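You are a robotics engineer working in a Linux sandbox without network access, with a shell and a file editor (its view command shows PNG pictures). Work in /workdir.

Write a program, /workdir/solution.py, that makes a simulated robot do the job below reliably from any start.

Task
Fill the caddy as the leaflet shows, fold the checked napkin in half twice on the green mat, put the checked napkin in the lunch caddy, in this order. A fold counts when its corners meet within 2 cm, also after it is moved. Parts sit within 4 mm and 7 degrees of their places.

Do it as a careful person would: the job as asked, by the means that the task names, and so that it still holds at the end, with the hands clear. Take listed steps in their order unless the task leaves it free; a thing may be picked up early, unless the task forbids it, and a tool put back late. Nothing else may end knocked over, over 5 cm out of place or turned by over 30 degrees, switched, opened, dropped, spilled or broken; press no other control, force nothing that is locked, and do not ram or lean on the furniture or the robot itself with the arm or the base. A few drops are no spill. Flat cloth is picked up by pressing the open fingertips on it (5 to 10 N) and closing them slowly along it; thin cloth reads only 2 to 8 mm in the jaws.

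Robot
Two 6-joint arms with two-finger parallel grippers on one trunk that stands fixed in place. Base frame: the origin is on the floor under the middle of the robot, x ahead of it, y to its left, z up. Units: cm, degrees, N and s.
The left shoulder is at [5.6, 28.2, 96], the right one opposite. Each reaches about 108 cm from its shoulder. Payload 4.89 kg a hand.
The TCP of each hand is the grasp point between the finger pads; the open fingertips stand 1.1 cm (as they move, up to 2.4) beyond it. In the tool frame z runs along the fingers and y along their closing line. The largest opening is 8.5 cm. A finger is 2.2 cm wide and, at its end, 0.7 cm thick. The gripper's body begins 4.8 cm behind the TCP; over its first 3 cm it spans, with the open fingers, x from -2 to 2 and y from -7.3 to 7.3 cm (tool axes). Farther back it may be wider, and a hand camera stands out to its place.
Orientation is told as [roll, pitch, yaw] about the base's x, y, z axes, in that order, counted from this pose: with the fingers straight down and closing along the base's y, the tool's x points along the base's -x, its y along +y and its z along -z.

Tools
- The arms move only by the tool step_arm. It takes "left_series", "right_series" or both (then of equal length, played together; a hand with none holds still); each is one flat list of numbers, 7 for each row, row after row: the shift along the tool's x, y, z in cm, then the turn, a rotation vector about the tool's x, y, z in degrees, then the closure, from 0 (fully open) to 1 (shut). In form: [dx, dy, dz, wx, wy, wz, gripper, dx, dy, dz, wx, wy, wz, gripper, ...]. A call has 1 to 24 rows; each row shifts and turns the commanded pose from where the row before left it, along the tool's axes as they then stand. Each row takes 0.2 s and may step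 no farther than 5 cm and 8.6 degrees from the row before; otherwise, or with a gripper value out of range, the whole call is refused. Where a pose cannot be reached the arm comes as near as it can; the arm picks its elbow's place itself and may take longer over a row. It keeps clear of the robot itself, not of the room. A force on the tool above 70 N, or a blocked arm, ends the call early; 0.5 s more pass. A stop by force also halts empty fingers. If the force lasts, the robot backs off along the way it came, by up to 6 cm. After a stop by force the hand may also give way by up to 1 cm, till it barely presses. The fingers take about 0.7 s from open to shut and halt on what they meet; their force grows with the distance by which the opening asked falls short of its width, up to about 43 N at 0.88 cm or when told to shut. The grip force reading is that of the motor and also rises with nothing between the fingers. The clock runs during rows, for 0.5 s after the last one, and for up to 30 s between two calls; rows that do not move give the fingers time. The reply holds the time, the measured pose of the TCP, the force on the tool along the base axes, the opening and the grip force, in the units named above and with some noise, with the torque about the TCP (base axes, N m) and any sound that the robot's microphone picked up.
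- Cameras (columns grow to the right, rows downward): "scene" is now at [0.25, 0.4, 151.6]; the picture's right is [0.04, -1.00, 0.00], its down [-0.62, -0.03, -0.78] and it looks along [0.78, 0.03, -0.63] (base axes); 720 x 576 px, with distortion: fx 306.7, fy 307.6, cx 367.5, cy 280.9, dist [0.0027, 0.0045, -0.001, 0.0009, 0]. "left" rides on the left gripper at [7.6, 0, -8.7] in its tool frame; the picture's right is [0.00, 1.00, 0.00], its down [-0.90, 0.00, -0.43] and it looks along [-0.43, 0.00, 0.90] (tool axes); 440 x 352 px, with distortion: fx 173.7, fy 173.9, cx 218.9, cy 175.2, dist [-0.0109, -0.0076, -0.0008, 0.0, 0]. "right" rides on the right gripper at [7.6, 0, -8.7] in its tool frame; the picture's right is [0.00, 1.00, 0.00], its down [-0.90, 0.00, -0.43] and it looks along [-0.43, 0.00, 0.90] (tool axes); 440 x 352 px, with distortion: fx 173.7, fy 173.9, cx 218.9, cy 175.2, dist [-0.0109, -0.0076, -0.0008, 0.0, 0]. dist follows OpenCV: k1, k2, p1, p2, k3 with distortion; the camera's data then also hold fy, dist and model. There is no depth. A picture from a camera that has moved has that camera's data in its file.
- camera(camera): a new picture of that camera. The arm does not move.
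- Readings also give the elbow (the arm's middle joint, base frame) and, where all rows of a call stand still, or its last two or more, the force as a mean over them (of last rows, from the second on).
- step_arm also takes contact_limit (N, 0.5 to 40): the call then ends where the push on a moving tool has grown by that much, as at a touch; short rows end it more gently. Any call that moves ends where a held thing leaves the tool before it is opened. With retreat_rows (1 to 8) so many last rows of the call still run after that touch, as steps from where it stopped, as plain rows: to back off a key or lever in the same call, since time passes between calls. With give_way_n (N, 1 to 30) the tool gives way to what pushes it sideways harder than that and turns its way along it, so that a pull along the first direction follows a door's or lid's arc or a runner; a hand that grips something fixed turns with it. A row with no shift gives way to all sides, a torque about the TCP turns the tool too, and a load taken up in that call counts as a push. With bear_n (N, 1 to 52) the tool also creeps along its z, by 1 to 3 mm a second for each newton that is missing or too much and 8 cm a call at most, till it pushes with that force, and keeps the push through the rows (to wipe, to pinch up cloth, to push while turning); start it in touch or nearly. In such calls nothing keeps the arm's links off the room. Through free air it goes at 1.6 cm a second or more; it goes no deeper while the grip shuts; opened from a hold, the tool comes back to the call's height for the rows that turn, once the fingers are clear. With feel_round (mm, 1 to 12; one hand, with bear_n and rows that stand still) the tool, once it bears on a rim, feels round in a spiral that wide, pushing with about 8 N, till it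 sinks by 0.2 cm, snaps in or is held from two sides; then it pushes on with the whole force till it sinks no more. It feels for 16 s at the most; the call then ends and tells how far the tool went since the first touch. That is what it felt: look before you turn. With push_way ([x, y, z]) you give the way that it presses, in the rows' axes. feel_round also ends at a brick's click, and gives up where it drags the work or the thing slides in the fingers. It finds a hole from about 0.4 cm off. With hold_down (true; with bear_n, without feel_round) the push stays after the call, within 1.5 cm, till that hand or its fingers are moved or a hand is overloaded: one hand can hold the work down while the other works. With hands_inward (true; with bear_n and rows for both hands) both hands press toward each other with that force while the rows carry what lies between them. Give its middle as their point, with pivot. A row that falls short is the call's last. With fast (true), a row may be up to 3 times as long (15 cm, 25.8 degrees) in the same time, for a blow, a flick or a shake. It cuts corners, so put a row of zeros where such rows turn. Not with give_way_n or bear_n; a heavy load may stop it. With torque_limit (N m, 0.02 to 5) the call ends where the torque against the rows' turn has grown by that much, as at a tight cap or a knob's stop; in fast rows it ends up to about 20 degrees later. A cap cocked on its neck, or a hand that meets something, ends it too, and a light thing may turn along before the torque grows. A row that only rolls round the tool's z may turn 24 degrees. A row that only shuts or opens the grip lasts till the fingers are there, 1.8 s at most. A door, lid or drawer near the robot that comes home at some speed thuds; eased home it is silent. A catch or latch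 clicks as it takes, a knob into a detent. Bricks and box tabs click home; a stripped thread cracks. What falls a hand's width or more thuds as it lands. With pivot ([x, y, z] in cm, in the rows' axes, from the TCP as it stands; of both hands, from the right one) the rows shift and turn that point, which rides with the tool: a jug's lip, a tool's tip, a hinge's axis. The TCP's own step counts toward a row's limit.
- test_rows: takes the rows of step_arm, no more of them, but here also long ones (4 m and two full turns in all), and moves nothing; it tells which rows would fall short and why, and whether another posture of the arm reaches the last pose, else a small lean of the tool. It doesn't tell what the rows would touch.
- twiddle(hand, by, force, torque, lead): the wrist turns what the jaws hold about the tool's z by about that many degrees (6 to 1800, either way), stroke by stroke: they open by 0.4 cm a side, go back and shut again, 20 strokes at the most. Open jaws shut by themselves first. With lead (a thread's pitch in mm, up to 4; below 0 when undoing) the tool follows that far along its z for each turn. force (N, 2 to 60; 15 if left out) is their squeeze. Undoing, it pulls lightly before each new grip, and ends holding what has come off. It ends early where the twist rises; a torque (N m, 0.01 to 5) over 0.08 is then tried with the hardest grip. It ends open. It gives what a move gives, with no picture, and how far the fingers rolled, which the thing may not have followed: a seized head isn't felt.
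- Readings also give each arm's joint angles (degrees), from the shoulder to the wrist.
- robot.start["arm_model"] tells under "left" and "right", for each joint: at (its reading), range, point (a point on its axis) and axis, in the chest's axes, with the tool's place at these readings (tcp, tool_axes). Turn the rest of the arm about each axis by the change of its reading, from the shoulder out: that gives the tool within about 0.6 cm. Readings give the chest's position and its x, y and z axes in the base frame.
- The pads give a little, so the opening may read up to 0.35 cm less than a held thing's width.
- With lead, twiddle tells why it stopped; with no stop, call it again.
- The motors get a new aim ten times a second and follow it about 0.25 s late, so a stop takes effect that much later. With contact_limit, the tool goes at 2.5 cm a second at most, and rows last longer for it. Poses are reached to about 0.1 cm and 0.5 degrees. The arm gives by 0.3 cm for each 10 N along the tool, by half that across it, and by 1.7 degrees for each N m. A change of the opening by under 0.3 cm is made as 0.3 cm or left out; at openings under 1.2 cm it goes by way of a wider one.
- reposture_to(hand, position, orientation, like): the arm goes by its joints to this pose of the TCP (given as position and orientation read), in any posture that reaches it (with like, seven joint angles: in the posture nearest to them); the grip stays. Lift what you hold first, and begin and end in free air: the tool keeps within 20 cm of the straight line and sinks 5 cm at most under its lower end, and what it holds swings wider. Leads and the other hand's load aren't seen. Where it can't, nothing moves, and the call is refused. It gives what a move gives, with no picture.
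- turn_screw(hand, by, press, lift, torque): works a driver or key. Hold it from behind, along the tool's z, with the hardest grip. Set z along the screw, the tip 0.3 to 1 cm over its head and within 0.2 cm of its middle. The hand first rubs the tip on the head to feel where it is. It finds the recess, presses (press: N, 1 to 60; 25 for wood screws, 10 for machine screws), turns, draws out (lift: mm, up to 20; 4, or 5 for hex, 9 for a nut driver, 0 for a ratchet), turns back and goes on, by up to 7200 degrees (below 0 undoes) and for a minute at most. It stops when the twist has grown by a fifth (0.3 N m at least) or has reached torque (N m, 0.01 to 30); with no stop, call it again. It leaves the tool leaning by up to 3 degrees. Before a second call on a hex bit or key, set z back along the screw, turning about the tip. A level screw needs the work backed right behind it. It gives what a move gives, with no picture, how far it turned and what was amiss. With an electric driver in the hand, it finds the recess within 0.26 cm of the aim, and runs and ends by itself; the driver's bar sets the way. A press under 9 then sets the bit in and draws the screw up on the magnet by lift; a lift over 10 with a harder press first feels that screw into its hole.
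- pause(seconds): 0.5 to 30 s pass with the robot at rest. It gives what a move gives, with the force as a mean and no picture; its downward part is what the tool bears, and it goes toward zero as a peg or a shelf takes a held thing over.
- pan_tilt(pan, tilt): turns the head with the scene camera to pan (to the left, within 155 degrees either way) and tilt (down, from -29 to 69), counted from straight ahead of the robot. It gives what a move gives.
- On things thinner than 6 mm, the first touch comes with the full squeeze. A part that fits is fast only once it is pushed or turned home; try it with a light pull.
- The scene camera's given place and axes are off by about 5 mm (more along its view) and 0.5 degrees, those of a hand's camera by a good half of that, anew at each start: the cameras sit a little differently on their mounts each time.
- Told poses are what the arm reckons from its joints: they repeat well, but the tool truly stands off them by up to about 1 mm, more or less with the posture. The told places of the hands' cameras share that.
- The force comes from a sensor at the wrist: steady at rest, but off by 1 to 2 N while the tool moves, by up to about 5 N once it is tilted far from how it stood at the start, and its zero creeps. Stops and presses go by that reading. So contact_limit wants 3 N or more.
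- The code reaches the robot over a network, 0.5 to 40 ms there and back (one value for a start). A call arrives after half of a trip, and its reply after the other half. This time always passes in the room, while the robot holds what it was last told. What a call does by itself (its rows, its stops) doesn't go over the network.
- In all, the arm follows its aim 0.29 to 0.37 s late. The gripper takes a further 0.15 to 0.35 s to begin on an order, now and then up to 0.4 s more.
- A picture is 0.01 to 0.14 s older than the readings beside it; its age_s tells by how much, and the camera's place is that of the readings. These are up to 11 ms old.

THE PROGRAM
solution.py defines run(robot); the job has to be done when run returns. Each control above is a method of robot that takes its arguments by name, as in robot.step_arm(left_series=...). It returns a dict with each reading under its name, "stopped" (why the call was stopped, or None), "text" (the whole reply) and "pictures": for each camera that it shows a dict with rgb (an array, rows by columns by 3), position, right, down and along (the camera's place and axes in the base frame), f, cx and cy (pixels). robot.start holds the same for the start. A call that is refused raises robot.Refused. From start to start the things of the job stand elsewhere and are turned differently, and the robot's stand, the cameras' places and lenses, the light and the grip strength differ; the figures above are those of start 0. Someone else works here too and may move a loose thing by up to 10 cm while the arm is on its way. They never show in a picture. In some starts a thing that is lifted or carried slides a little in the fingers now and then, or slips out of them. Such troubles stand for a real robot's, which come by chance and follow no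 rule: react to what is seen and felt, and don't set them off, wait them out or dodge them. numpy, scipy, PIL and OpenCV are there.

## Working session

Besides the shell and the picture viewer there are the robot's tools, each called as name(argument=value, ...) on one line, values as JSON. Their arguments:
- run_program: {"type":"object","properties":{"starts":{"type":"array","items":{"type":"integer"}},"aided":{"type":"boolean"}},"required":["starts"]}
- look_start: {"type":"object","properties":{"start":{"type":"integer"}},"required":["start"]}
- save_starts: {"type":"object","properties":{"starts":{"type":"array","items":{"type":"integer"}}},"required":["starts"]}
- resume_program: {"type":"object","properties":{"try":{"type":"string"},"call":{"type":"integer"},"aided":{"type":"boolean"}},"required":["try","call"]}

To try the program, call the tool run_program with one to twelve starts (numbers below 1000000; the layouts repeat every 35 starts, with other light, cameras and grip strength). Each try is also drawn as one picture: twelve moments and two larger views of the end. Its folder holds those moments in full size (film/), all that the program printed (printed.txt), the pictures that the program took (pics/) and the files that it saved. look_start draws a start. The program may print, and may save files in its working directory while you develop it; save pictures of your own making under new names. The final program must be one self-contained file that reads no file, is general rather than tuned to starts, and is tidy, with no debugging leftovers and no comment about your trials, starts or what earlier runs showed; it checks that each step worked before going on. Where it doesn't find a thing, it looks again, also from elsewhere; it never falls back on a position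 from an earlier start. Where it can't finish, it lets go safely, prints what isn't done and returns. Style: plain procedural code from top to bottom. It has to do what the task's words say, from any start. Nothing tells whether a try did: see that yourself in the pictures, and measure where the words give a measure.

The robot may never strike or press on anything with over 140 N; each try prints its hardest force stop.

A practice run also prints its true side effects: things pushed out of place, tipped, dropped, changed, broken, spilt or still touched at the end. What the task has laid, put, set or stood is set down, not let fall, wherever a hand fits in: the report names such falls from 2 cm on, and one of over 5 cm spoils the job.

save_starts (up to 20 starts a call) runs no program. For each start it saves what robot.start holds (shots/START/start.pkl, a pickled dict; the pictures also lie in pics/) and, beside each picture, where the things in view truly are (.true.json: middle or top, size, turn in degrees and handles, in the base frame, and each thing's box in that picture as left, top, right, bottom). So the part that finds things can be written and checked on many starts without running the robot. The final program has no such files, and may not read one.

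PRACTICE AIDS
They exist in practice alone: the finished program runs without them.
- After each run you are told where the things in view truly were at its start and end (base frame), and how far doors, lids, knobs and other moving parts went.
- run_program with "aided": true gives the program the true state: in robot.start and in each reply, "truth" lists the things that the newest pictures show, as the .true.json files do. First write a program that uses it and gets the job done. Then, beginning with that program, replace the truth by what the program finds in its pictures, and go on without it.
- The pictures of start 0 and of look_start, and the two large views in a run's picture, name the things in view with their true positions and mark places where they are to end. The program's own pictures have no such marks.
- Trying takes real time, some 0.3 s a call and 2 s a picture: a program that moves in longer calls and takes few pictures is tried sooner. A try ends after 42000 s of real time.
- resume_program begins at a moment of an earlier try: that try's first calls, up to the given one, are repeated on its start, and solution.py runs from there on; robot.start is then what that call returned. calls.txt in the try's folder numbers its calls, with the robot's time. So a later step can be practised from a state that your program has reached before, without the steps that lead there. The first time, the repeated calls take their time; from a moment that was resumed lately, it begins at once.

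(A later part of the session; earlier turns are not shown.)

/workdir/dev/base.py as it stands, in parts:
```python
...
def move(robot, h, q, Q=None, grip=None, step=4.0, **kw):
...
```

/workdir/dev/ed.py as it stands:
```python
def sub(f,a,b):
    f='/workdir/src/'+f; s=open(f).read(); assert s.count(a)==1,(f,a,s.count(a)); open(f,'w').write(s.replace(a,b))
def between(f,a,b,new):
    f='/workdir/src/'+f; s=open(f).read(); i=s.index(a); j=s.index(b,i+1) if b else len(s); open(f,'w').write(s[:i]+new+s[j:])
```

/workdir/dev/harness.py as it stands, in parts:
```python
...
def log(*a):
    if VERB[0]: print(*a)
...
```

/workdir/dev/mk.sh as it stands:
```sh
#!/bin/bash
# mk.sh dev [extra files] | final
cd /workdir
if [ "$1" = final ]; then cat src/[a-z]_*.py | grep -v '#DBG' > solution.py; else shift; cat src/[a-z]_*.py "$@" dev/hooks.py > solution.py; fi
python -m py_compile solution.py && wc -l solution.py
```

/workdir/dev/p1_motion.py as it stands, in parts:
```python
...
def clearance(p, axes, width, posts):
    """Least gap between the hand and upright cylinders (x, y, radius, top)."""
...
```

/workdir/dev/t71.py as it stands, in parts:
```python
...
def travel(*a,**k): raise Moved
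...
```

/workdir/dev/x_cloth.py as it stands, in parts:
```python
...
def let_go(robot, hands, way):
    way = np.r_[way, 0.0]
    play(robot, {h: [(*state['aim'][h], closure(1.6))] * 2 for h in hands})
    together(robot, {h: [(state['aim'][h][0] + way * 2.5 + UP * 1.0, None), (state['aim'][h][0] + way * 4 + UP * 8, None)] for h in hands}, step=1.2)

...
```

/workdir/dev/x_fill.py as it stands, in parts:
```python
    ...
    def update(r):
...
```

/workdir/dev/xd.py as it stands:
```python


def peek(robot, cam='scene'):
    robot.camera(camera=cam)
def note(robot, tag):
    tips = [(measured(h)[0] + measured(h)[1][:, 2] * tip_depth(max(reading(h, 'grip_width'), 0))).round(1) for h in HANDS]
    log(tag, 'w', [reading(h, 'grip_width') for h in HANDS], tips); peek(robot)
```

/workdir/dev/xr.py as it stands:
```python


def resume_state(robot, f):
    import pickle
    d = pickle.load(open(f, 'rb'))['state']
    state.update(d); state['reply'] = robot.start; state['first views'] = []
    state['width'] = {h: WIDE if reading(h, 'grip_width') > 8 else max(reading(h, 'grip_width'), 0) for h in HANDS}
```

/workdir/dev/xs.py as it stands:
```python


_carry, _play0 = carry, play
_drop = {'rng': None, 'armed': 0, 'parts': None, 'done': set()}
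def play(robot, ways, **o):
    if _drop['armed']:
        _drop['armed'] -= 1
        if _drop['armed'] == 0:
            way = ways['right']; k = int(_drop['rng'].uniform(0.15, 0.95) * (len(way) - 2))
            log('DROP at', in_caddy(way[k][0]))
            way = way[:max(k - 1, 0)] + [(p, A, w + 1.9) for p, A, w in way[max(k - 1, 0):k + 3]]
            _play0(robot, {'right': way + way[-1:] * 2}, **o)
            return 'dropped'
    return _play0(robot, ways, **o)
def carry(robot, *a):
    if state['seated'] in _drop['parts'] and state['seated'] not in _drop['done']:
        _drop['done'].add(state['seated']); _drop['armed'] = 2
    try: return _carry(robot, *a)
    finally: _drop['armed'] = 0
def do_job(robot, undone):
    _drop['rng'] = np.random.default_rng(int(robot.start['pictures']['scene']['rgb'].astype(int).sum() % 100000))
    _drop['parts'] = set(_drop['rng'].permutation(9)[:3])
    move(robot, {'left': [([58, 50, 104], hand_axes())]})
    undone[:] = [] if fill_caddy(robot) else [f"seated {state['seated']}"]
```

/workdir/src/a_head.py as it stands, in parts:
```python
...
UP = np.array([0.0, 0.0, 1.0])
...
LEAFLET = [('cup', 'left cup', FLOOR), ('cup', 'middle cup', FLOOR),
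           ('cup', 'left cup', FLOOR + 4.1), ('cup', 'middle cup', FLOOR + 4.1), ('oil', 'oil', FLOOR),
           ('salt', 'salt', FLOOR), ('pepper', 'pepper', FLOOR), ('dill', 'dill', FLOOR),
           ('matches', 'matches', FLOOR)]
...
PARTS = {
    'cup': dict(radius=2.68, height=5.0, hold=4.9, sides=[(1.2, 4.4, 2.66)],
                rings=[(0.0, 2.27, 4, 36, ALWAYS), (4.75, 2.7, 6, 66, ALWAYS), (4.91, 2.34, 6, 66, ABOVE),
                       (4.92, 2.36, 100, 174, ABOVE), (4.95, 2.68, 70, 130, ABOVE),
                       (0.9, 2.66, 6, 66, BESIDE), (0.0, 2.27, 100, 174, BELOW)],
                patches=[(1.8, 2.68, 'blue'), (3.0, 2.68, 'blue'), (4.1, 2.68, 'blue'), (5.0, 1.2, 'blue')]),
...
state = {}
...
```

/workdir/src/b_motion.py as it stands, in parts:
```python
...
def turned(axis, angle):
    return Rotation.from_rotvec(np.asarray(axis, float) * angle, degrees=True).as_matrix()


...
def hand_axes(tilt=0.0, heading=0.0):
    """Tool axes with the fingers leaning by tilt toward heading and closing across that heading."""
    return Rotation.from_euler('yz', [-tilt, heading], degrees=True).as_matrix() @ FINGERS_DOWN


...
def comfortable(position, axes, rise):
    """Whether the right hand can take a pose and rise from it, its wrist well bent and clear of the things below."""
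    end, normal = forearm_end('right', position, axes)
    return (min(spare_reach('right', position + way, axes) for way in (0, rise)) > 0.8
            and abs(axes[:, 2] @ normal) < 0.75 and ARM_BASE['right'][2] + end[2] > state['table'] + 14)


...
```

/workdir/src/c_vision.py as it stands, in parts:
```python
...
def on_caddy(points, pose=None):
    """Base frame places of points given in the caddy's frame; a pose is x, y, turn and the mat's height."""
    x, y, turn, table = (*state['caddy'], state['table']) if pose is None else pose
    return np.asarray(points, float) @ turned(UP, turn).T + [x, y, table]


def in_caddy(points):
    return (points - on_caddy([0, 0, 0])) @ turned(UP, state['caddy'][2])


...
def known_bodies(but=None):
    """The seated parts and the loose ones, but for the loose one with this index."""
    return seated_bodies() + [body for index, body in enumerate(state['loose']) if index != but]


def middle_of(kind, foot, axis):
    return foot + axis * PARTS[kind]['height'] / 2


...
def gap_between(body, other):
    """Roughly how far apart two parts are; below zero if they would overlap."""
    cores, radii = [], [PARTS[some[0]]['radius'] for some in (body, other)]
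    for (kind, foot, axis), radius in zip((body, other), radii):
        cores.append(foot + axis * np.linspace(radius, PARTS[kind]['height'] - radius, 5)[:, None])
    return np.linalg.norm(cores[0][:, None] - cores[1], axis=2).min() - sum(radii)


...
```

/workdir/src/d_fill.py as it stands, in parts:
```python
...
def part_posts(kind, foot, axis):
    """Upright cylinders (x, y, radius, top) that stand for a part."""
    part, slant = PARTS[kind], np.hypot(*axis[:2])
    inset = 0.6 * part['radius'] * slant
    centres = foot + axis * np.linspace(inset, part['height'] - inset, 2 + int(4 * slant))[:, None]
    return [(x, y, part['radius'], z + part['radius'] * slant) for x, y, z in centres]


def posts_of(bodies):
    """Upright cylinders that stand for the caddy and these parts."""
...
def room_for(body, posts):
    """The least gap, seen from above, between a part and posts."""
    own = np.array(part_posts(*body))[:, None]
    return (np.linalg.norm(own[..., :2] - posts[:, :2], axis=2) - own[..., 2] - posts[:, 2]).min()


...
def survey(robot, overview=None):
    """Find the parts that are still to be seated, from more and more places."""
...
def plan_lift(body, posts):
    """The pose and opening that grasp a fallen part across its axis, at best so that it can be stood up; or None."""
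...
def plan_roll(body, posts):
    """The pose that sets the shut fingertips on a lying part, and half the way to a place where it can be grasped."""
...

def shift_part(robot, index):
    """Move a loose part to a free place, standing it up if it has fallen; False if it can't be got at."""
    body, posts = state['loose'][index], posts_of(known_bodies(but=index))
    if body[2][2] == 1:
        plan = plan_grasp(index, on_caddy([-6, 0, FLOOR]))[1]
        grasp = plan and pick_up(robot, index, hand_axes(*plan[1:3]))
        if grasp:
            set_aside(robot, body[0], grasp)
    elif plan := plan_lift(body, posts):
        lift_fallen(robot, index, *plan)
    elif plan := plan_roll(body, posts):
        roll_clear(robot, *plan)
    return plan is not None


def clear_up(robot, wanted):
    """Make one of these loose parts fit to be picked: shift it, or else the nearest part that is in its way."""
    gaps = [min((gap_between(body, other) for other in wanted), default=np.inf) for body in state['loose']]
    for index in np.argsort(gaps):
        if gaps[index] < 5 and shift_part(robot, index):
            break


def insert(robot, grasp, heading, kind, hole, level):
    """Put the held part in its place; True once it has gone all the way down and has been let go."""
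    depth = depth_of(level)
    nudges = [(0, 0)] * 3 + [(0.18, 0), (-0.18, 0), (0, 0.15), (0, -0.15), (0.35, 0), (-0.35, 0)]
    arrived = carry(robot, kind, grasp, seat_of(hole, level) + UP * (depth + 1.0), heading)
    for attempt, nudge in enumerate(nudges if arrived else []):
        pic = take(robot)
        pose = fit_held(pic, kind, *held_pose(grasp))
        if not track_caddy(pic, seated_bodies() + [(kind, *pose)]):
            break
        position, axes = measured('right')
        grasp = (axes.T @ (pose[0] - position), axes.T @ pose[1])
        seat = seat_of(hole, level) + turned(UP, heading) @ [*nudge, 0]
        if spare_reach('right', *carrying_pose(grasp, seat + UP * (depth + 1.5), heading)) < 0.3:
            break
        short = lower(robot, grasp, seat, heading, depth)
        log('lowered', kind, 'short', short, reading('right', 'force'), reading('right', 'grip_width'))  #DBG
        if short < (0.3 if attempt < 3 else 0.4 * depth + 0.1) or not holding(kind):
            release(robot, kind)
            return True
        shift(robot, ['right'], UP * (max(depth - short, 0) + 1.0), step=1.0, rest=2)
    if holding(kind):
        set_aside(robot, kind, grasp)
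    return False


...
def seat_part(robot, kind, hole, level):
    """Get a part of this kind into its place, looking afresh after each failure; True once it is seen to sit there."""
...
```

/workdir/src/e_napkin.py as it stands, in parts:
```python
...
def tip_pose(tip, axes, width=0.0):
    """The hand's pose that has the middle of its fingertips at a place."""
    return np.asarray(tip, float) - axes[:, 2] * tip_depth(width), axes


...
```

View /workdir/dev/a.png

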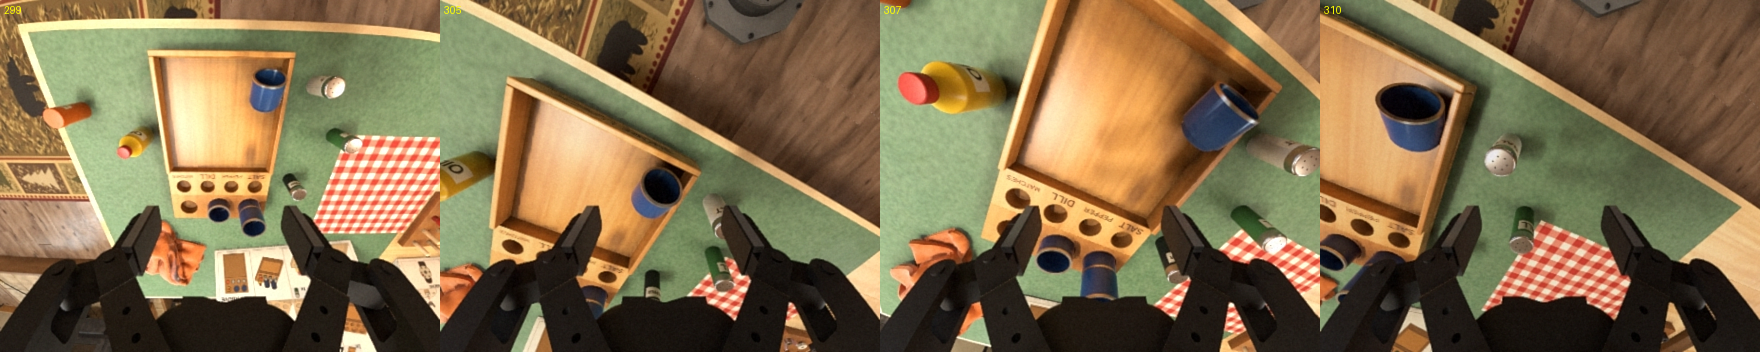

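```bash
cd /workdir; python3 - <<'E'
exec(open('/workdir/dev/ed.py').read())
sub('d_fill.py','def shift_part(robot, index):','''def plan_push(body, posts):
    """Two poses between which the shut fingertips push a fallen part to where it has more room; or None."""
    kind, foot, axis = body
    part, room, plans = PARTS[kind], room_for(body, posts), [(-np.inf, None)]
    around = np.vstack([posts, part_posts(*body)])
    for direction in range(0, 360, 30):
        way = turned(UP, direction)[:, 0]
        gains = [room_for((kind, foot + share * way, axis), posts) - room for share in (1, 3)]
        if min(gains) < -0.1 or (np.abs(in_caddy(middle_of(*body) + 3 * way)[:2]) > (17, 29)).any():
            continue
        side = part['radius'] * np.linalg.norm(np.cross(way, axis)) + part['height'] / 2 * abs(way @ axis)
        for rise, tilt, heading in itertools.product((0, 0.3, 0.6), (0, 20, 35), range(-60, 121, 30)):
            aim = middle_of(*body) + UP * rise * part['radius']
            start, axes = tip_pose(aim - way * (side + 2.2), hand_axes(tilt, heading))
            gap = min([clearance(start + UP * height, axes, 0, around) for height in (0, 3)] +
                      [clearance(start + share * way, axes, 0, posts) for share in (2, 4)])
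            if gap > 0.2 and comfortable(start, axes, UP * 11) and comfortable(start + 4 * way, axes, UP * 11):
                plans.append((gains[1] + min(gap, 1) - rise - 0.01 * tilt, ((start, axes), (start + 4 * way, axes))))
    return max(plans, key=lambda plan: plan[0])[1]


def push_clear(robot, start, end):
    log('PUSH', start[0], end[0] - start[0], start[1][:, 2], start[1][:, 1])  #DBG
    travel(robot, 'right', start[0] + UP * 11, start[1], 0)
    if not move(robot, {'right': [start]}, step=1.0, contact_limit=5):
        move(robot, {'right': [end]}, step=0.3, contact_limit=4)
    note(robot, 'pushed'); peek(robot, 'right')  #DBG


def shift_part(robot, index):''')
between('d_fill.py','def clear_up','def insert','''def clear_up(robot, wanted):
    """Make one of these loose parts fit to be picked: shift it or the nearest part in its way, or else push it."""
    gaps = [min((gap_between(body, other) for other in wanted), default=np.inf) for body in state['loose']]
    for index in np.argsort(gaps):
        if gaps[index] < 5 and shift_part(robot, index):
            return
    for index, body in enumerate(state['loose']):
        if gaps[index] < 0 and body[2][2] < 1 and (plan := plan_push(body, posts_of(known_bodies(but=index)))):
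            return push_clear(robot, *plan)


''')
E
cat > dev/t72.py <<'E'
exec(open('/workdir/dev/harness.py').read())
def case(caddy,seated,kind,xy,z,yaw,tilt):
    state.update(caddy=np.array([*caddy,0.]),table=74.0,seated=seated)
    axis=turned(UP,yaw)@turned([0,1,0],tilt)@UP; mid=on_caddy([*xy,z]); body=(kind,mid-axis*PARTS[kind]['height']/2,axis)
    state['loose']=[body]; posts=posts_of(known_bodies(but=0))
    if plan_lift(body,posts): r='lift'
    elif plan_roll(body,posts): r='roll'
    else:
        t=time.time(); p=plan_push(body,posts); r=p and ('push',in_caddy(p[0][0]),p[1][0]-p[0][0],p[0][1][:,2],round(time.time()-t,1))
    print(kind,xy,yaw,tilt,r)
case((80.5,-18),3,'cup',(-11.9,7.6),3.7,180,61)
for yaw in range(0,360,45):
    case((80.5,-18),3,'cup',(-13.2,7.2),3.7,yaw,61)
for yaw in range(0,360,90):
    case((85.5,-13),3,'cup',(0.8,7.2),3.7,yaw,61)
for c,s,k,xy,yaw in [((85.5,-13),8,'matches',(12,-13.4),181),((80.5,-13),4,'oil',(11.4,13.8),178),((85.5,-13),4,'oil',(13.9,14.9),195),((80.5,-13),4,'oil',(8.2,14.2),191),((80.5,-18),8,'matches',(13.1,13.2),3),((80.5,-18),3,'cup',(12.6,14.4),183)]:
    case(c,s,k,xy,PARTS[k]['radius'],yaw,90)
# leaning on the walls
for k,s in (('salt',5),('oil',4),('matches',8)):
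    h,r=PARTS[k]['height'],PARTS[k]['radius']
    case((80.5,-18),s,k,(-5,10.5-h*.35),0.6+r*.75+h/2*.66,90,48)
    case((80.5,-18),s,k,(4.1-h*.3,6),0.6+r*.9+h/2*.42,0,65)
E
python3 dev/t72.py; awk 'length>120' <(grep -v '#DBG' src/d_fill.py)
cat > dev/xv.py <<'E'


def run(robot):
    resume_state(robot, '/workdir/runs/057_start707/c116.pkl')
    survey(robot)
    while state['seated'] < 4 and seat_part(robot, *LEAFLET[state['seated']]):
        state['seated'] += 1
    print(state['seated'])
    let_go(robot)
E
ls runs/057_start707/c11*; dev/mk.sh dev dev/xd.py dev/xr.py dev/xv.py
```

```text
cup (-11.9, 7.6) 180 61 ('push', array([-14.75,  12.54,   7.73]), array([ 2.  , -3.46,  0.  ]), array([ 0.,  0., -1.]), 0.4)
cup (-13.2, 7.2) 0 61 ('push', array([-18.26,  10.12,   7.73]), array([ 3.46, -2.  ,  0.  ]), array([ 0.,  0., -1.]), 0.4)
cup (-13.2, 7.2) 45 61 ('push', array([-15.89,  11.86,   7.73]), array([ 2.  , -3.46,  0.  ]), array([ 0.,  0., -1.]), 0.4)
cup (-13.2, 7.2) 90 61 ('push', array([-16.12,  12.26,   7.73]), array([ 2.  , -3.46,  0.  ]), array([ 0.,  0., -1.]), 0.4)
cup (-13.2, 7.2) 135 61 lift
cup (-13.2, 7.2) 180 61 ('push', array([-18.26,  10.12,   7.73]), array([ 3.46, -2.  ,  0.  ]), array([ 0.,  0., -1.]), 0.4)
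cup (-13.2, 7.2) 225 61 lift
cup (-13.2, 7.2) 270 61 ('push', array([-16.12,  12.26,   7.73]), array([ 2.  , -3.46,  0.  ]), array([ 0.,  0., -1.]), 0.4)
cup (-13.2, 7.2) 315 61 lift
cup (0.8, 7.2) 0 61 ('push', array([ 5.14, 10.54,  7.58]), array([-3.46, -2.  ,  0.  ]), array([ 0.3 , -0.17, -0.94]), 0.4)
cup (0.8, 7.2) 90 61 lift
cup (0.8, 7.2) 180 61 ('push', array([ 5.14, 10.54,  7.58]), array([-3.46, -2.  ,  0.  ]), array([ 0.3 , -0.17, -0.94]), 0.4)
cup (0.8, 7.2) 270 61 lift
matches (12, -13.4) 181 90 ('push', array([  5.97, -14.23,   3.88]), array([4., 0., 0.]), array([ 0.  ,  0.34, -0.94]), 0.8)
oil (11.4, 13.8) 178 90 ('push', array([ 2.89, 13.8 ,  3.98]), array([4., 0., 0.]), array([ 0.57,  0.  , -0.82]), 0.7)
oil (13.9, 14.9) 195 90 ('push', array([ 5.11, 14.9 ,  3.98]), array([4., 0., 0.]), array([ 0.57,  0.  , -0.82]), 0.6)
oil (8.2, 14.2) 191 90 ('push', array([-0.53, 14.2 ,  3.98]), array([4., 0., 0.]), array([ 0.57,  0.  , -0.82]), 0.7)
matches (13.1, 13.2) 3 90 ('push', array([ 6.3 , 13.61,  3.88]), array([4., 0., 0.]), array([ 0.3 , -0.17, -0.94]), 0.7)
cup (12.6, 14.4) 183 90 ('push', array([8.98, 9.78, 6.56]), array([2.  , 3.46, 0.  ]), array([ 0.3 , -0.17, -0.94]), 0.7)
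salt (-5, 8.155000000000001) 90 48 lift
salt (2.09, 6) 0 65 lift
oil (-5, 7.105) 90 48 lift
oil (1.19, 6) 0 65 lift
matches (-5, 7.84) 90 48 lift
matches (1.8199999999999998, 6) 0 65 lift
runs/057_start707/c111.pkl
runs/057_start707/c113.pkl
runs/057_start707/c116.pkl
runs/057_start707/c119.pkl
1792 solution.py
```

resume_program(try="057_start707", call=103, aided=true)

```text
start 707: the program ran to its end; ended at 326 s after 70 calls; force stops 0; side effects: none; picture: runs/058_start707/film.png
truly, at the start (base frame, cm): salt shaker middle [67.6, -0.7, 77.3], turned -81.0 degrees; pepper shaker middle [87.8, -1.3, 77.3], turned -92.0 degrees; dill shaker middle [76.9, 5.9, 77.3], turned -113.0 degrees; match safe middle [72.4, -45.0, 77.8], turned -65.0 degrees; oil bottle middle [77.4, -33.9, 78.8], turned -91.0 degrees; enamel cup middle [68.7, 7.6, 76.5], turned -97.0 degrees; enamel cup middle [80.2, -0.8, 76.5], turned -90.0 degrees; enamel cup middle [67.3, -37.5, 76.5], turned -97.0 degrees; enamel cup middle [82.2, -42.6, 76.5], turned -88.0 degrees; checked napkin middle [92.0, 23.9, 74.0], its own corners [[77.0, 38.8, 74.2], [77.0, 9.0, 74.0], [107.0, 8.9, 74.0], [107.0, 39.0, 74.0]], 100% lying open; green mat top [102.5, -6.5, 74.0], turned -90.0 degrees; lunch caddy top [74.2, -18.0, 74.6], turned -90.0 degrees; lunch caddy middle [80.5, -18.0, 76.0], turned -90.0 degrees; wing nut middle [94.0, 42.0, 76.9], turned -10.0 degrees; nylon washer middle [94.0, 47.0, 76.9], turned 180.0 degrees; brass bell middle [99.0, 47.0, 77.4], turned 180.0 degrees
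truly, at the end (base frame, cm): salt shaker middle [67.6, -0.7, 77.3], turned -81.0 degrees; pepper shaker middle [87.8, -1.3, 77.3], turned -92.0 degrees; dill shaker middle [76.9, 5.9, 77.3], turned -113.0 degrees; match safe middle [72.4, -45.0, 77.8], turned -65.0 degrees; oil bottle middle [77.4, -33.9, 78.8], turned -91.0 degrees; enamel cup middle [94.6, -18.0, 81.2], turned -27.0 degrees; enamel cup middle [94.5, -10.6, 81.2], turned -35.0 degrees; enamel cup middle [94.5, -18.1, 77.1], turned -116.0 degrees; enamel cup middle [94.6, -10.7, 77.1], turned -57.0 degrees; checked napkin middle [92.0, 23.9, 74.0], its own corners [[77.0, 38.8, 74.2], [77.0, 9.0, 74.0], [107.0, 8.9, 74.0], [107.0, 39.0, 74.0]], 100% lying open; green mat top [102.5, -6.5, 74.0], turned -90.0 degrees; lunch caddy top [74.2, -18.0, 74.6], turned -90.0 degrees; lunch caddy middle [80.5, -18.0, 76.0], turned -90.0 degrees; loon t-shirt middle [116.3, -33.1, 76.6], its own corners (two of the hem, then the upper outer ends) [[118.6, -38.6, 74.6], [113.9, -36.0, 74.2], [119.6, -32.1, 74.1], [101.7, -33.2, 74.7]], the middle of its top edge [112.5, -29.1, 74.2], 20% lying open; lunch caddy leaflet middle [121.7, 2.8, 87.3], turned -83.0 degrees
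4
```

```bash
cd /workdir; d=$(ls -d runs/*_start707 | tail -1); grep -E "CLOSE|LIFT|ROLL|PUSH|pushed|STOP|rest |PLAN|true cup.*tilt [1-9]|sits" $d/log.txt | awk '!(/true cup/ && $5 $6 $7 == p){print} /true cup/{p=$5 $6 $7}' | cut -c1-150 | tail -25
```

```text
  2  197.8    true cup (68.60 -10.40 77.70) rel [ -5.87   7.93 -24.23] tilt 61 yaw 59.00
 13  213.3 CLOSE cup [ 68.97 -10.08  74.53] -> [ 68.49 -10.54  77.61] [-0.88 -0.01  0.48] 0.63
 13  213.3 PLAN cup None
 13  213.3 PUSH [65.65 -5.61 81.64] [ 2.   -3.46  0.  ] [ 0.  0. -1.] [0.87 0.5  0.  ]
 17  232.7 pushed w (8.52 0.00) ([ 58.   50.  102.9] [67.6 -9.1 79.2])
 19  232.7    true cup (70.00 -14.10 77.70) rel [ 2.35 -4.96 -3.93] tilt 61 yaw -25.00
 34  255.0 CLOSE cup [ 69.26 -14.85  74.53] -> [ 69.88 -14.26  77.65] [-0.65 -0.59  0.48] 0.69
 34  255.0 PLAN cup None
 34  255.0 LIFT cup [ 69.69 -14.43  77.8 ] heading 42.00 z [ 0.37  0.33 -0.87] y [-0.67  0.74 -0.  ] 7.16
 40  270.6 rest cup ways (True) lean -31.18 509 (6.28 ([ 70.51 -18.17  77.41] 20.00))
 53  295.4 PLAN cup ([ 70.6  -18.2   74.53] (20 45 45))
 70  326.4 sits cup [0.09 0.01 0.  ] 0.84 (1.00 1.00)
```

```bash
cd /workdir; python3 - <<'E'
exec(open('/workdir/dev/ed.py').read())
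sub('d_fill.py',"        if min(gains) < -0.1 or (np.abs(","        if gains[0] < -0.1 or gains[1] < 0.5 or (np.abs(")
E
awk 'length>120' <(grep -v '#DBG' src/d_fill.py); python3 dev/t72.py | cut -c1-90 | sed -n '1p;14,19p'; sed -i 's/permutation(9)\[:3\]/permutation(9)[:4]/' dev/xs.py; dev/mk.sh dev dev/xd.py dev/xs.py
```

```text
cup (-11.9, 7.6) 180 61 ('push', array([-14.75,  12.54,   7.73]), array([ 2.  , -3.46,  0.
matches (12, -13.4) 181 90 None
oil (11.4, 13.8) 178 90 None
oil (13.9, 14.9) 195 90 None
oil (8.2, 14.2) 191 90 None
matches (13.1, 13.2) 3 90 None
cup (12.6, 14.4) 183 90 ('push', array([8.98, 9.78, 6.56]), array([2.  , 3.46, 0.  ]), arr
1800 solution.py
```

run_program(starts=[708,709,710,711,712,713,714,715,716,717], aided=true)

```text
start 708: the program ran to its end; ended at 920 s after 495 calls; force stops 0; side effects: none; picture: runs/059_start708/film.png
truly, at the start (base frame, cm): salt shaker middle [73.8, -1.0, 77.3], turned -125.0 degrees; pepper shaker middle [92.8, -0.2, 77.3], turned -104.0 degrees; dill shaker middle [86.4, 5.7, 77.3], turned -121.0 degrees; match safe middle [77.9, -44.0, 77.8], turned -107.0 degrees; oil bottle middle [83.0, -34.0, 78.8], turned -108.0 degrees; enamel cup middle [73.3, 8.7, 76.5], turned -94.0 degrees; enamel cup middle [85.8, -1.7, 76.5], turned -85.0 degrees; enamel cup middle [75.5, -35.1, 76.5], turned -106.0 degrees; enamel cup middle [85.2, -41.0, 76.5], turned -94.0 degrees; checked napkin middle [97.0, 23.9, 74.0], its own corners [[82.0, 38.8, 74.2], [82.0, 9.0, 74.0], [112.0, 8.9, 74.0], [112.0, 39.0, 74.0]], 100% lying open; green mat top [107.5, -6.5, 74.0], turned -90.0 degrees; lunch caddy top [79.2, -18.0, 74.6], turned -90.0 degrees
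truly, at the end (base frame, cm): salt shaker middle [93.5, -9.9, 77.9], turned -125.0 degrees; pepper shaker middle [93.5, -15.3, 77.9], turned 61.0 degrees; dill shaker middle [93.5, -20.6, 77.9], turned -126.0 degrees; match safe middle [82.4, -34.9, 75.6], turned -35.0 degrees; oil bottle middle [99.5, -25.3, 79.4], turned -138.0 degrees; enamel cup middle [99.6, -18.0, 81.2], turned 14.0 degrees; enamel cup middle [99.5, -10.6, 81.2], turned -94.0 degrees; enamel cup middle [99.5, -10.7, 77.1], turned -100.0 degrees; enamel cup middle [99.5, -18.0, 77.1], turned -92.0 degrees; checked napkin middle [97.0, 23.9, 74.0], its own corners [[82.0, 38.8, 74.2], [82.0, 9.0, 74.0], [112.0, 8.9, 74.0], [112.0, 39.0, 74.0]], 100% lying open; green mat top [107.5, -6.5, 74.0], turned -90.0 degrees; lunch caddy top [79.2, -18.0, 74.6], turned -90.0 degrees; lunch caddy middle [85.5, -18.0, 76.0], turned -90.0 degrees; loon t-shirt middle [121.3, -33.1, 76.6], its own corners (two of the hem, then the upper outer ends) [[123.6, -38.6, 74.6], [118.9, -36.0, 74.2], [124.6, -32.1, 74.1], [106.7, -33.0, 74.8]], the middle of its top edge [117.5, -29.1, 74.2], 20% lying open; lunch caddy leaflet middle [138.6, -0.3, 87.3], turned -93.0 degrees
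Not done: seated 8.

start 709: the program ran to its end; ended at 556 s after 291 calls; force stops 0; side effects: none; picture: runs/059_start709/film.png
truly, at the start (base frame, cm): salt shaker middle [68.5, 3.4, 77.3], turned -109.0 degrees; pepper shaker middle [89.0, 2.4, 77.3], turned -67.0 degrees; dill shaker middle [80.1, 9.2, 77.3], turned -99.0 degrees; match safe middle [69.3, -39.3, 77.8], turned -79.0 degrees; oil bottle middle [82.4, -29.5, 78.8], turned -81.0 degrees; enamel cup middle [71.6, 15.1, 76.5], turned -111.0 degrees; enamel cup middle [78.4, 3.0, 76.5], turned -92.0 degrees; enamel cup middle [71.9, -31.4, 76.5], turned -55.0 degrees; enamel cup middle [84.5, -37.5, 76.5], turned -88.0 degrees; checked napkin middle [92.0, 28.9, 74.0], its own corners [[77.0, 43.8, 74.2], [77.0, 14.0, 74.0], [107.0, 13.9, 74.0], [107.0, 44.0, 74.0]], 100% lying open; green mat top [102.5, -1.5, 74.0], turned -90.0 degrees; lunch caddy top [74.2, -13.0, 74.6], turned -90.0 degrees; lunch caddy middle [80.5, -13.0, 76.0], turned -90.0 degrees; wing nut middle [94.0, 47.0, 76.9], turned -10.0 degrees; nylon washer middle [94.0, 52.0, 76.9], turned 180.0 degrees
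truly, at the end (base frame, cm): salt shaker middle [88.5, -5.0, 77.9], turned -109.0 degrees; pepper shaker middle [88.5, -10.3, 77.9], turned -166.0 degrees; dill shaker middle [88.5, -15.7, 77.9], turned -99.0 degrees; match safe middle [88.5, -21.1, 78.4], turned -79.0 degrees; oil bottle middle [94.5, -20.4, 79.4], turned -96.0 degrees; enamel cup middle [94.5, -13.1, 81.2], turned -14.0 degrees; enamel cup middle [94.5, -5.7, 81.2], turned -82.0 degrees; enamel cup middle [94.6, -5.7, 77.1], turned -80.0 degrees; enamel cup middle [94.5, -13.0, 77.1], turned -122.0 degrees; checked napkin middle [92.0, 28.9, 74.0], its own corners [[77.0, 43.8, 74.2], [77.0, 14.0, 74.0], [107.0, 13.9, 74.0], [107.0, 44.0, 74.0]], 100% lying open; green mat top [102.5, -1.5, 74.0], turned -90.0 degrees; lunch caddy top [74.2, -13.0, 74.6], turned -90.0 degrees; lunch caddy middle [80.5, -13.0, 76.0], turned -90.0 degrees; loon t-shirt middle [116.3, -28.1, 76.6], its own corners (two of the hem, then the upper outer ends) [[118.6, -33.6, 74.6], [113.9, -31.0, 74.2], [119.6, -27.1, 74.1], [101.7, -28.2, 74.7]], the middle of its top edge [112.5, -24.1, 74.2], 20% lying open
Done.

start 710: the program ran to its end; ended at 665 s after 337 calls; force stops 0; side effects: none; picture: runs/059_start710/film.png
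truly, at the start (base frame, cm): salt shaker middle [74.6, -3.3, 77.3], turned -85.0 degrees; pepper shaker middle [95.2, -2.3, 77.3], turned -64.0 degrees; dill shaker middle [86.7, 5.3, 77.3], turned -70.0 degrees; match safe middle [74.0, -43.5, 77.8], turned -85.0 degrees; oil bottle middle [83.3, -35.4, 78.8], turned -104.0 degrees; enamel cup middle [73.3, 6.7, 76.5], turned -83.0 degrees; enamel cup middle [83.0, -1.7, 76.5], turned -91.0 degrees; enamel cup middle [75.3, -34.5, 76.5], turned -98.0 degrees; enamel cup middle [87.2, -44.1, 76.5], turned -107.0 degrees; checked napkin middle [97.0, 23.9, 74.0], its own corners [[82.0, 38.8, 74.2], [82.0, 9.0, 74.0], [112.0, 8.9, 74.0], [112.0, 39.0, 74.0]], 100% lying open; green mat top [107.5, -6.5, 74.0], turned -90.0 degrees; lunch caddy top [79.2, -18.0, 74.6], turned -90.0 degrees; lunch caddy middle [85.5, -18.0, 76.0], turned -90.0 degrees
truly, at the end (base frame, cm): salt shaker middle [93.5, -10.0, 77.9], turned -160.0 degrees; pepper shaker middle [93.4, -15.4, 77.9], turned -86.0 degrees; dill shaker middle [93.5, -20.7, 77.9], turned -40.0 degrees; match safe middle [93.5, -26.2, 78.4], turned -86.0 degrees; oil bottle middle [99.5, -25.4, 79.4], turned -7.0 degrees; enamel cup middle [99.4, -10.7, 77.1], turned -84.0 degrees; enamel cup middle [99.5, -18.0, 81.2], turned 125.0 degrees; enamel cup middle [99.5, -10.6, 81.2], turned -22.0 degrees; enamel cup middle [99.5, -18.1, 77.1], turned -139.0 degrees; checked napkin middle [97.0, 23.9, 74.0], its own corners [[82.0, 38.8, 74.2], [82.0, 9.0, 74.0], [112.0, 8.9, 74.0], [112.0, 39.0, 74.0]], 100% lying open; green mat top [107.5, -6.5, 74.0], turned -90.0 degrees; lunch caddy top [79.2, -18.0, 74.6], turned -90.0 degrees; lunch caddy middle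 [85.5, -18.0, 76.0], turned -90.0 degrees; loon t-shirt middle [121.3, -33.1, 76.6], its own corners (two of the hem, then the upper outer ends) [[123.6, -38.6, 74.6], [118.9, -36.0, 74.2], [124.6, -32.1, 74.1], [106.7, -33.2, 74.7]], the middle of its top edge [117.5, -29.1, 74.2], 20% lying open
Done.

start 711: the program ran to its end; ended at 2403 s after 1314 calls; force stops 0; side effects: lc matches on the floor; picture: runs/059_start711/film.png
truly, at the start (base frame, cm): salt shaker middle [65.8, -4.5, 77.3], turned -69.0 degrees; pepper shaker middle [87.1, -5.3, 77.3], turned -85.0 degrees; dill shaker middle [79.4, 1.3, 77.3], turned -102.0 degrees; match safe middle [72.4, -49.6, 77.8], turned -93.0 degrees; oil bottle middle [78.0, -39.2, 78.8], turned -87.0 degrees; enamel cup middle [70.3, 4.8, 76.5], turned -118.0 degrees; enamel cup middle [77.6, -6.6, 76.5], turned -80.0 degrees; enamel cup middle [67.7, -42.7, 76.5], turned -69.0 degrees; enamel cup middle [78.9, -47.2, 76.5], turned -85.0 degrees; checked napkin middle [92.0, 18.9, 74.0], its own corners [[77.0, 33.8, 74.2], [77.0, 4.0, 74.0], [107.0, 3.9, 74.0], [107.0, 34.0, 74.0]], 100% lying open; green mat top [102.5, -11.5, 74.0], turned -90.0 degrees; lunch caddy top [74.2, -23.0, 74.6], turned -90.0 degrees; lunch caddy middle [80.5, -23.0, 76.0], turned -90.0 degrees
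truly, at the end (base frame, cm): salt shaker middle [88.5, -14.8, 77.9], turned -69.0 degrees; pepper shaker middle [88.4, -20.3, 77.9], turned 17.0 degrees; dill shaker middle [88.4, -25.7, 77.9], turned -101.0 degrees; match safe middle [55.1, -58.1, 2.1], turned 83.0 degrees; oil bottle middle [94.6, -30.4, 79.4], turned -112.0 degrees; enamel cup middle [94.5, -15.6, 77.1], turned -118.0 degrees; enamel cup middle [94.6, -23.0, 81.2], turned 4.0 degrees; enamel cup middle [94.5, -23.0, 77.1], turned -69.0 degrees; enamel cup middle [94.5, -15.6, 81.2], turned -104.0 degrees; checked napkin middle [92.0, 18.9, 74.0], its own corners [[77.0, 33.8, 74.2], [77.0, 4.0, 74.0], [107.0, 3.9, 74.0], [107.0, 34.0, 74.0]], 100% lying open; green mat top [102.5, -11.5, 74.0], turned -90.0 degrees; lunch caddy top [74.2, -23.0, 74.6], turned -90.0 degrees; loon t-shirt middle [116.3, -38.1, 76.6], its own corners (two of the hem, then the upper outer ends) [[118.6, -43.6, 74.6], [113.9, -41.0, 74.2], [119.6, -37.1, 74.1], [101.7, -38.2, 74.7]], the middle of its top edge [112.5, -34.1, 74.2], 20% lying open; lunch caddy middle [80.5, -23.0, 76.0], turned -90.0 degrees; lunch caddy leaflet middle [129.8, -3.9, 87.3], turned -92.0 degrees
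Not done: seated 8.

start 712: the program ran to its end; ended at 1115 s after 582 calls; force stops 0; side effects: none; picture: runs/059_start712/film.png
truly, at the start (base frame, cm): salt shaker middle [73.1, -4.8, 77.3], turned -69.0 degrees; pepper shaker middle [89.5, -5.7, 77.3], turned -111.0 degrees; dill shaker middle [79.4, -0.6, 77.3], turned -105.0 degrees; match safe middle [67.5, -49.8, 77.8], turned -84.0 degrees; oil bottle middle [84.2, -41.3, 78.8], turned -126.0 degrees; enamel cup middle [68.6, 3.9, 76.5], turned -83.0 degrees; enamel cup middle [81.0, -7.1, 76.5], turned -88.0 degrees; enamel cup middle [69.7, -40.9, 76.5], turned -72.0 degrees; enamel cup middle [81.5, -48.9, 76.5], turned -83.0 degrees; checked napkin middle [92.0, 18.9, 74.0], its own corners [[77.0, 33.8, 74.2], [77.0, 4.0, 74.0], [107.0, 3.9, 74.0], [107.0, 34.0, 74.0]], 100% lying open; green mat top [102.5, -11.5, 74.0], turned -90.0 degrees; lunch caddy top [74.2, -23.0, 74.6], turned -90.0 degrees; lunch caddy middle [80.5, -23.0, 76.0], turned -90.0 degrees
truly, at the end (base frame, cm): salt shaker middle [73.1, -4.8, 77.3], turned -69.0 degrees; pepper shaker middle [70.6, -26.9, 77.9], turned -81.0 degrees; dill shaker middle [79.4, -0.4, 77.4], turned -104.0 degrees; match safe middle [67.5, -49.8, 77.8], turned -84.0 degrees; oil bottle middle [84.2, -41.3, 78.8], turned -126.0 degrees; enamel cup middle [107.7, -35.7, 77.2], turned -97.0 degrees; enamel cup middle [94.5, -15.6, 81.2], turned 60.0 degrees; enamel cup middle [94.3, -23.2, 77.1], turned -92.0 degrees; enamel cup middle [94.4, -15.6, 77.1], turned -94.0 degrees; checked napkin middle [92.0, 18.9, 74.0], its own corners [[77.0, 33.8, 74.2], [77.0, 4.0, 74.0], [107.0, 3.9, 74.0], [107.0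, 34.0, 74.0]], 100% lying open; green mat top [102.5, -11.5, 74.0], turned -90.0 degrees; lunch caddy top [74.2, -23.0, 74.6], turned -90.0 degrees; loon t-shirt middle [116.4, -38.4, 76.5], its own corners (two of the hem, then the upper outer ends) [[118.7, -43.7, 74.6], [113.9, -41.0, 74.2], [119.6, -37.1, 74.1], [101.9, -39.2, 74.8]], the middle of its top edge [112.5, -34.1, 74.2], 21% lying open; lunch caddy middle [80.5, -23.0, 76.0], turned -90.0 degrees; lunch caddy leaflet middle [127.0, -5.0, 87.3], turned -89.0 degrees
Not done: seated 3.

start 713: the program ran to its end; ended at 1107 s after 579 calls; force stops 0; side effects: none; picture: runs/059_start713/film.png
truly, at the start (base frame, cm): salt shaker middle [67.3, 5.0, 77.3], turned -74.0 degrees; pepper shaker middle [88.3, 5.7, 77.3], turned -108.0 degrees; dill shaker middle [81.3, 11.0, 77.3], turned -87.0 degrees; match safe middle [73.5, -37.9, 77.8], turned -72.0 degrees; oil bottle middle [81.6, -32.5, 78.8], turned -96.0 degrees; enamel cup middle [71.1, 12.8, 76.5], turned -104.0 degrees; enamel cup middle [77.1, 3.7, 76.5], turned -108.0 degrees; enamel cup middle [73.1, -30.7, 76.5], turned -69.0 degrees; enamel cup middle [83.4, -39.7, 76.5], turned -84.0 degrees; checked napkin middle [92.0, 28.9, 74.0], its own corners [[77.0, 43.8, 74.2], [77.0, 14.0, 74.0], [107.0, 13.9, 74.0], [107.0, 44.0, 74.0]], 100% lying open; green mat top [102.5, -1.5, 74.0], turned -90.0 degrees; lunch caddy top [74.2, -13.0, 74.6], turned -90.0 degrees; lunch caddy middle [80.5, -13.0, 76.0], turned -90.0 degrees
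truly, at the end (base frame, cm): salt shaker middle [88.5, -5.0, 77.9], turned 145.0 degrees; pepper shaker middle [88.5, -10.3, 77.9], turned -103.0 degrees; dill shaker middle [88.5, -15.6, 77.9], turned -55.0 degrees; match safe middle [70.8, -17.7, 76.2], turned -51.0 degrees; oil bottle middle [94.5, -20.5, 79.4], turned -96.0 degrees; enamel cup middle [94.5, -13.0, 81.2], turned 146.0 degrees; enamel cup middle [94.5, -13.0, 77.1], turned -129.0 degrees; enamel cup middle [94.5, -5.6, 77.1], turned -19.0 degrees; enamel cup middle [94.5, -5.6, 81.2], turned -159.0 degrees; checked napkin middle [92.0, 28.9, 74.0], its own corners [[77.0, 43.8, 74.2], [77.0, 14.0, 74.0], [107.0, 13.9, 74.0], [107.0, 44.0, 74.0]], 100% lying open; green mat top [102.5, -1.5, 74.0], turned -90.0 degrees; lunch caddy top [74.2, -13.0, 74.6], turned -90.0 degrees; loon t-shirt middle [116.3, -28.1, 76.6], its own corners (two of the hem, then the upper outer ends) [[118.6, -33.6, 74.6], [113.9, -31.0, 74.2], [119.6, -27.1, 74.1], [101.9, -28.3, 74.9]], the middle of its top edge [112.5, -24.1, 74.2], 20% lying open; lunch caddy middle [80.5, -13.0, 76.0], turned -90.0 degrees; lunch caddy leaflet middle [123.3, 6.6, 87.3], turned -97.0 degrees
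Not done: seated 8.

start 714: the program ran to its end; ended at 1572 s after 862 calls; force stops 0; side effects: lc matches on the floor; picture: runs/059_start714/film.png
truly, at the start (base frame, cm): salt shaker middle [69.0, -4.9, 77.3], turned -114.0 degrees; pepper shaker middle [86.3, -4.9, 77.3], turned -77.0 degrees; dill shaker middle [76.9, 0.7, 77.3], turned -116.0 degrees; match safe middle [68.8, -48.9, 77.8], turned -92.0 degrees; oil bottle middle [79.4, -38.5, 78.8], turned -80.0 degrees; enamel cup middle [68.1, 4.5, 76.5], turned -75.0 degrees; enamel cup middle [76.8, -7.3, 76.5], turned -92.0 degrees; enamel cup middle [69.9, -40.6, 76.5], turned -72.0 degrees; enamel cup middle [79.0, -48.0, 76.5], turned -105.0 degrees; checked napkin middle [92.0, 18.9, 74.0], its own corners [[77.0, 33.8, 74.2], [77.0, 4.0, 74.0], [107.0, 3.9, 74.0], [107.0, 34.0, 74.0]], 100% lying open; green mat top [102.5, -11.5, 74.0], turned -90.0 degrees; lunch caddy top [74.2, -23.0, 74.6], turned -90.0 degrees; lunch caddy middle [80.5, -23.0, 76.0], turned -90.0 degrees
truly, at the end (base frame, cm): salt shaker middle [88.5, -14.9, 77.9], turned -111.0 degrees; pepper shaker middle [88.4, -20.3, 77.9], turned -74.0 degrees; dill shaker middle [88.4, -25.7, 77.9], turned -131.0 degrees; match safe middle [54.2, -58.2, 2.1], turned 87.0 degrees; oil bottle middle [94.4, -30.4, 79.4], turned -124.0 degrees; enamel cup middle [94.5, -15.6, 77.1], turned -65.0 degrees; enamel cup middle [94.5, -15.6, 81.2], turned -126.0 degrees; enamel cup middle [94.5, -23.1, 77.1], turned -107.0 degrees; enamel cup middle [94.6, -23.0, 81.2], turned 95.0 degrees; checked napkin middle [92.0, 18.9, 74.0], its own corners [[77.0, 33.8, 74.2], [77.0, 4.0, 74.0], [107.0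, 3.9, 74.0], [107.0, 34.0, 74.0]], 100% lying open; green mat top [102.5, -11.5, 74.0], turned -90.0 degrees; lunch caddy top [74.2, -23.0, 74.6], turned -90.0 degrees; loon t-shirt middle [115.8, -38.8, 76.4], its own corners (two of the hem, then the upper outer ends) [[118.6, -43.8, 74.6], [113.9, -41.0, 74.2], [119.6, -37.1, 74.1], [101.1, -41.1, 74.7]], the middle of its top edge [112.3, -34.1, 74.2], 21% lying open; lunch caddy middle [80.5, -23.0, 76.0], turned -90.0 degrees; lunch caddy leaflet middle [131.1, -4.9, 87.3], turned -98.0 degrees
Not done: seated 8.

start 715: the program ran to its end; ended at 559 s after 292 calls; force stops 0; side effects: none; picture: runs/059_start715/film.png
truly, at the start (base frame, cm): salt shaker middle [70.2, 4.3, 77.3], turned -80.0 degrees; pepper shaker middle [88.2, 2.9, 77.3], turned -86.0 degrees; dill shaker middle [79.2, 11.2, 77.3], turned -102.0 degrees; match safe middle [72.4, -39.8, 77.8], turned -88.0 degrees; oil bottle middle [79.4, -31.7, 78.8], turned -82.0 degrees; enamel cup middle [68.0, 13.1, 76.5], turned -86.0 degrees; enamel cup middle [81.7, 3.3, 76.5], turned -100.0 degrees; enamel cup middle [67.3, -31.7, 76.5], turned -92.0 degrees; enamel cup middle [80.0, -38.9, 76.5], turned -88.0 degrees; checked napkin middle [92.0, 29.0, 74.0], its own corners [[77.0, 43.9, 74.2], [77.0, 14.0, 74.0], [107.0, 14.0, 74.0], [107.0, 44.0, 74.0]], 100% lying open; green mat top [102.5, -1.5, 74.0], turned -90.0 degrees; lunch caddy top [74.2, -13.0, 74.6], turned -90.0 degrees; lunch caddy middle [80.5, -13.0, 76.0], turned -90.0 degrees
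truly, at the end (base frame, cm): salt shaker middle [88.6, -4.9, 77.9], turned -144.0 degrees; pepper shaker middle [88.5, -10.3, 77.9], turned 6.0 degrees; dill shaker middle [88.5, -15.7, 77.9], turned -102.0 degrees; match safe middle [88.5, -21.1, 78.4], turned 70.0 degrees; oil bottle middle [94.6, -20.4, 79.4], turned -82.0 degrees; enamel cup middle [94.6, -13.0, 77.1], turned -75.0 degrees; enamel cup middle [94.6, -5.6, 81.2], turned -135.0 degrees; enamel cup middle [94.6, -5.6, 77.1], turned -91.0 degrees; enamel cup middle [94.6, -12.9, 81.2], turned -111.0 degrees; checked napkin middle [92.0, 29.0, 74.0], its own corners [[77.0, 43.9, 74.2], [77.0, 14.0, 74.0], [107.0, 14.0, 74.0], [107.0, 44.0, 74.0]], 100% lying open; green mat top [102.5, -1.5, 74.0], turned -90.0 degrees; lunch caddy top [74.2, -13.0, 74.6], turned -90.0 degrees; lunch caddy middle [80.5, -13.0, 76.0], turned -90.0 degrees; loon t-shirt middle [116.3, -28.0, 76.6], its own corners (two of the hem, then the upper outer ends) [[118.6, -33.5, 74.6], [113.9, -31.0, 74.2], [119.7, -27.1, 74.1], [101.7, -28.2, 74.7]], the middle of its top edge [112.5, -24.1, 74.2], 20% lying open
Done.

start 716: the program ran to its end; ended at 512 s after 275 calls; force stops 0; side effects: none; picture: runs/059_start716/film.png
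truly, at the start (base frame, cm): salt shaker middle [70.7, 6.2, 77.3], turned -82.0 degrees; pepper shaker middle [87.1, 3.3, 77.3], turned -82.0 degrees; dill shaker middle [79.9, 10.9, 77.3], turned -80.0 degrees; match safe middle [70.5, -39.0, 77.8], turned -79.0 degrees; oil bottle middle [82.1, -32.3, 78.8], turned -64.0 degrees; enamel cup middle [72.0, 12.9, 76.5], turned -90.0 degrees; enamel cup middle [80.1, 3.9, 76.5], turned -97.0 degrees; enamel cup middle [70.4, -32.2, 76.5], turned -97.0 degrees; enamel cup middle [81.5, -39.6, 76.5], turned -102.0 degrees; checked napkin middle [92.0, 28.9, 74.0], its own corners [[77.0, 43.8, 74.2], [77.0, 14.0, 74.0], [107.0, 13.9, 74.0], [107.0, 44.0, 74.0]], 100% lying open; green mat top [102.5, -1.5, 74.0], turned -90.0 degrees; lunch caddy top [74.2, -13.0, 74.6], turned -90.0 degrees; lunch caddy middle [80.5, -13.0, 76.0], turned -90.0 degrees
truly, at the end (base frame, cm): salt shaker middle [88.5, -4.9, 77.9], turned -81.0 degrees; pepper shaker middle [88.5, -10.3, 77.9], turned -2.0 degrees; dill shaker middle [88.5, -15.6, 77.9], turned -80.0 degrees; match safe middle [88.4, -21.1, 78.4], turned -80.0 degrees; oil bottle middle [94.5, -20.4, 79.4], turned -64.0 degrees; enamel cup middle [94.5, -13.0, 77.1], turned -136.0 degrees; enamel cup middle [94.6, -13.0, 81.2], turned -98.0 degrees; enamel cup middle [94.4, -5.6, 81.2], turned -40.0 degrees; enamel cup middle [94.5, -5.6, 77.1], turned -136.0 degrees; checked napkin middle [92.0, 28.9, 74.0], its own corners [[77.0, 43.8, 74.2], [77.0, 14.0, 74.0], [107.0, 13.9, 74.0], [107.0, 44.0, 74.0]], 100% lying open; green mat top [102.5, -1.5, 74.0], turned -90.0 degrees; lunch caddy top [74.2, -13.0, 74.6], turned -90.0 degrees; lunch caddy middle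 [80.5, -13.0, 76.0], turned -90.0 degrees; loon t-shirt middle [116.3, -28.1, 76.6], its own corners (two of the hem, then the upper outer ends) [[118.6, -33.6, 74.6], [113.9, -31.0, 74.2], [119.6, -27.1, 74.1], [101.7, -28.2, 74.7]], the middle of its top edge [112.5, -24.1, 74.2], 20% lying open
Done.

start 717: the program ran to its end; ended at 836 s after 447 calls; force stops 0; side effects: none; picture: runs/059_start717/film.png
truly, at the start (base frame, cm): salt shaker middle [68.6, 5.3, 77.3], turned -114.0 degrees; pepper shaker middle [86.5, 5.6, 77.3], turned -57.0 degrees; dill shaker middle [79.2, 10.6, 77.3], turned -84.0 degrees; match safe middle [68.6, -38.0, 77.8], turned -109.0 degrees; oil bottle middle [81.3, -28.5, 78.8], turned -98.0 degrees; enamel cup middle [71.2, 13.7, 76.5], turned -104.0 degrees; enamel cup middle [78.6, 3.7, 76.5], turned -78.0 degrees; enamel cup middle [73.2, -30.9, 76.5], turned -76.0 degrees; enamel cup middle [82.8, -39.0, 76.5], turned -77.0 degrees; checked napkin middle [97.3, 26.6, 74.0], its own corners [[81.3, 40.4, 74.2], [83.4, 10.6, 74.0], [113.4, 12.8, 74.0], [111.2, 42.7, 74.0]], 100% lying open; green mat top [102.5, -1.5, 74.0], turned -90.0 degrees; lunch caddy top [74.2, -13.0, 74.6], turned -90.0 degrees; lunch caddy middle [80.5, -13.0, 76.0], turned -90.0 degrees
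truly, at the end (base frame, cm): salt shaker middle [88.5, -4.9, 77.9], turned -109.0 degrees; pepper shaker middle [88.5, -10.4, 77.9], turned -57.0 degrees; dill shaker middle [88.4, -15.6, 77.9], turned -129.0 degrees; match safe middle [88.5, -21.1, 78.4], turned -5.0 degrees; oil bottle middle [94.5, -20.4, 79.4], turned -138.0 degrees; enamel cup middle [94.6, -13.0, 81.2], turned 102.0 degrees; enamel cup middle [94.5, -5.6, 81.2], turned -14.0 degrees; enamel cup middle [94.5, -13.0, 77.1], turned -89.0 degrees; enamel cup middle [94.5, -5.7, 77.1], turned -80.0 degrees; checked napkin middle [97.3, 26.6, 74.0], its own corners [[81.3, 40.4, 74.2], [83.4, 10.6, 74.0], [113.4, 12.8, 74.0], [111.2, 42.7, 74.0]], 100% lying open; green mat top [102.5, -1.5, 74.0], turned -90.0 degrees; lunch caddy top [74.2, -13.0, 74.6], turned -90.0 degrees; lunch caddy middle [80.5, -13.0, 76.0], turned -90.0 degrees; loon t-shirt middle [116.3, -28.1, 76.6], its own corners (two of the hem, then the upper outer ends) [[118.6, -33.6, 74.6], [113.9, -31.0, 74.2], [119.6, -27.1, 74.1], [101.7, -28.2, 74.7]], the middle of its top edge [112.5, -24.1, 74.2], 20% lying open
Done.
```

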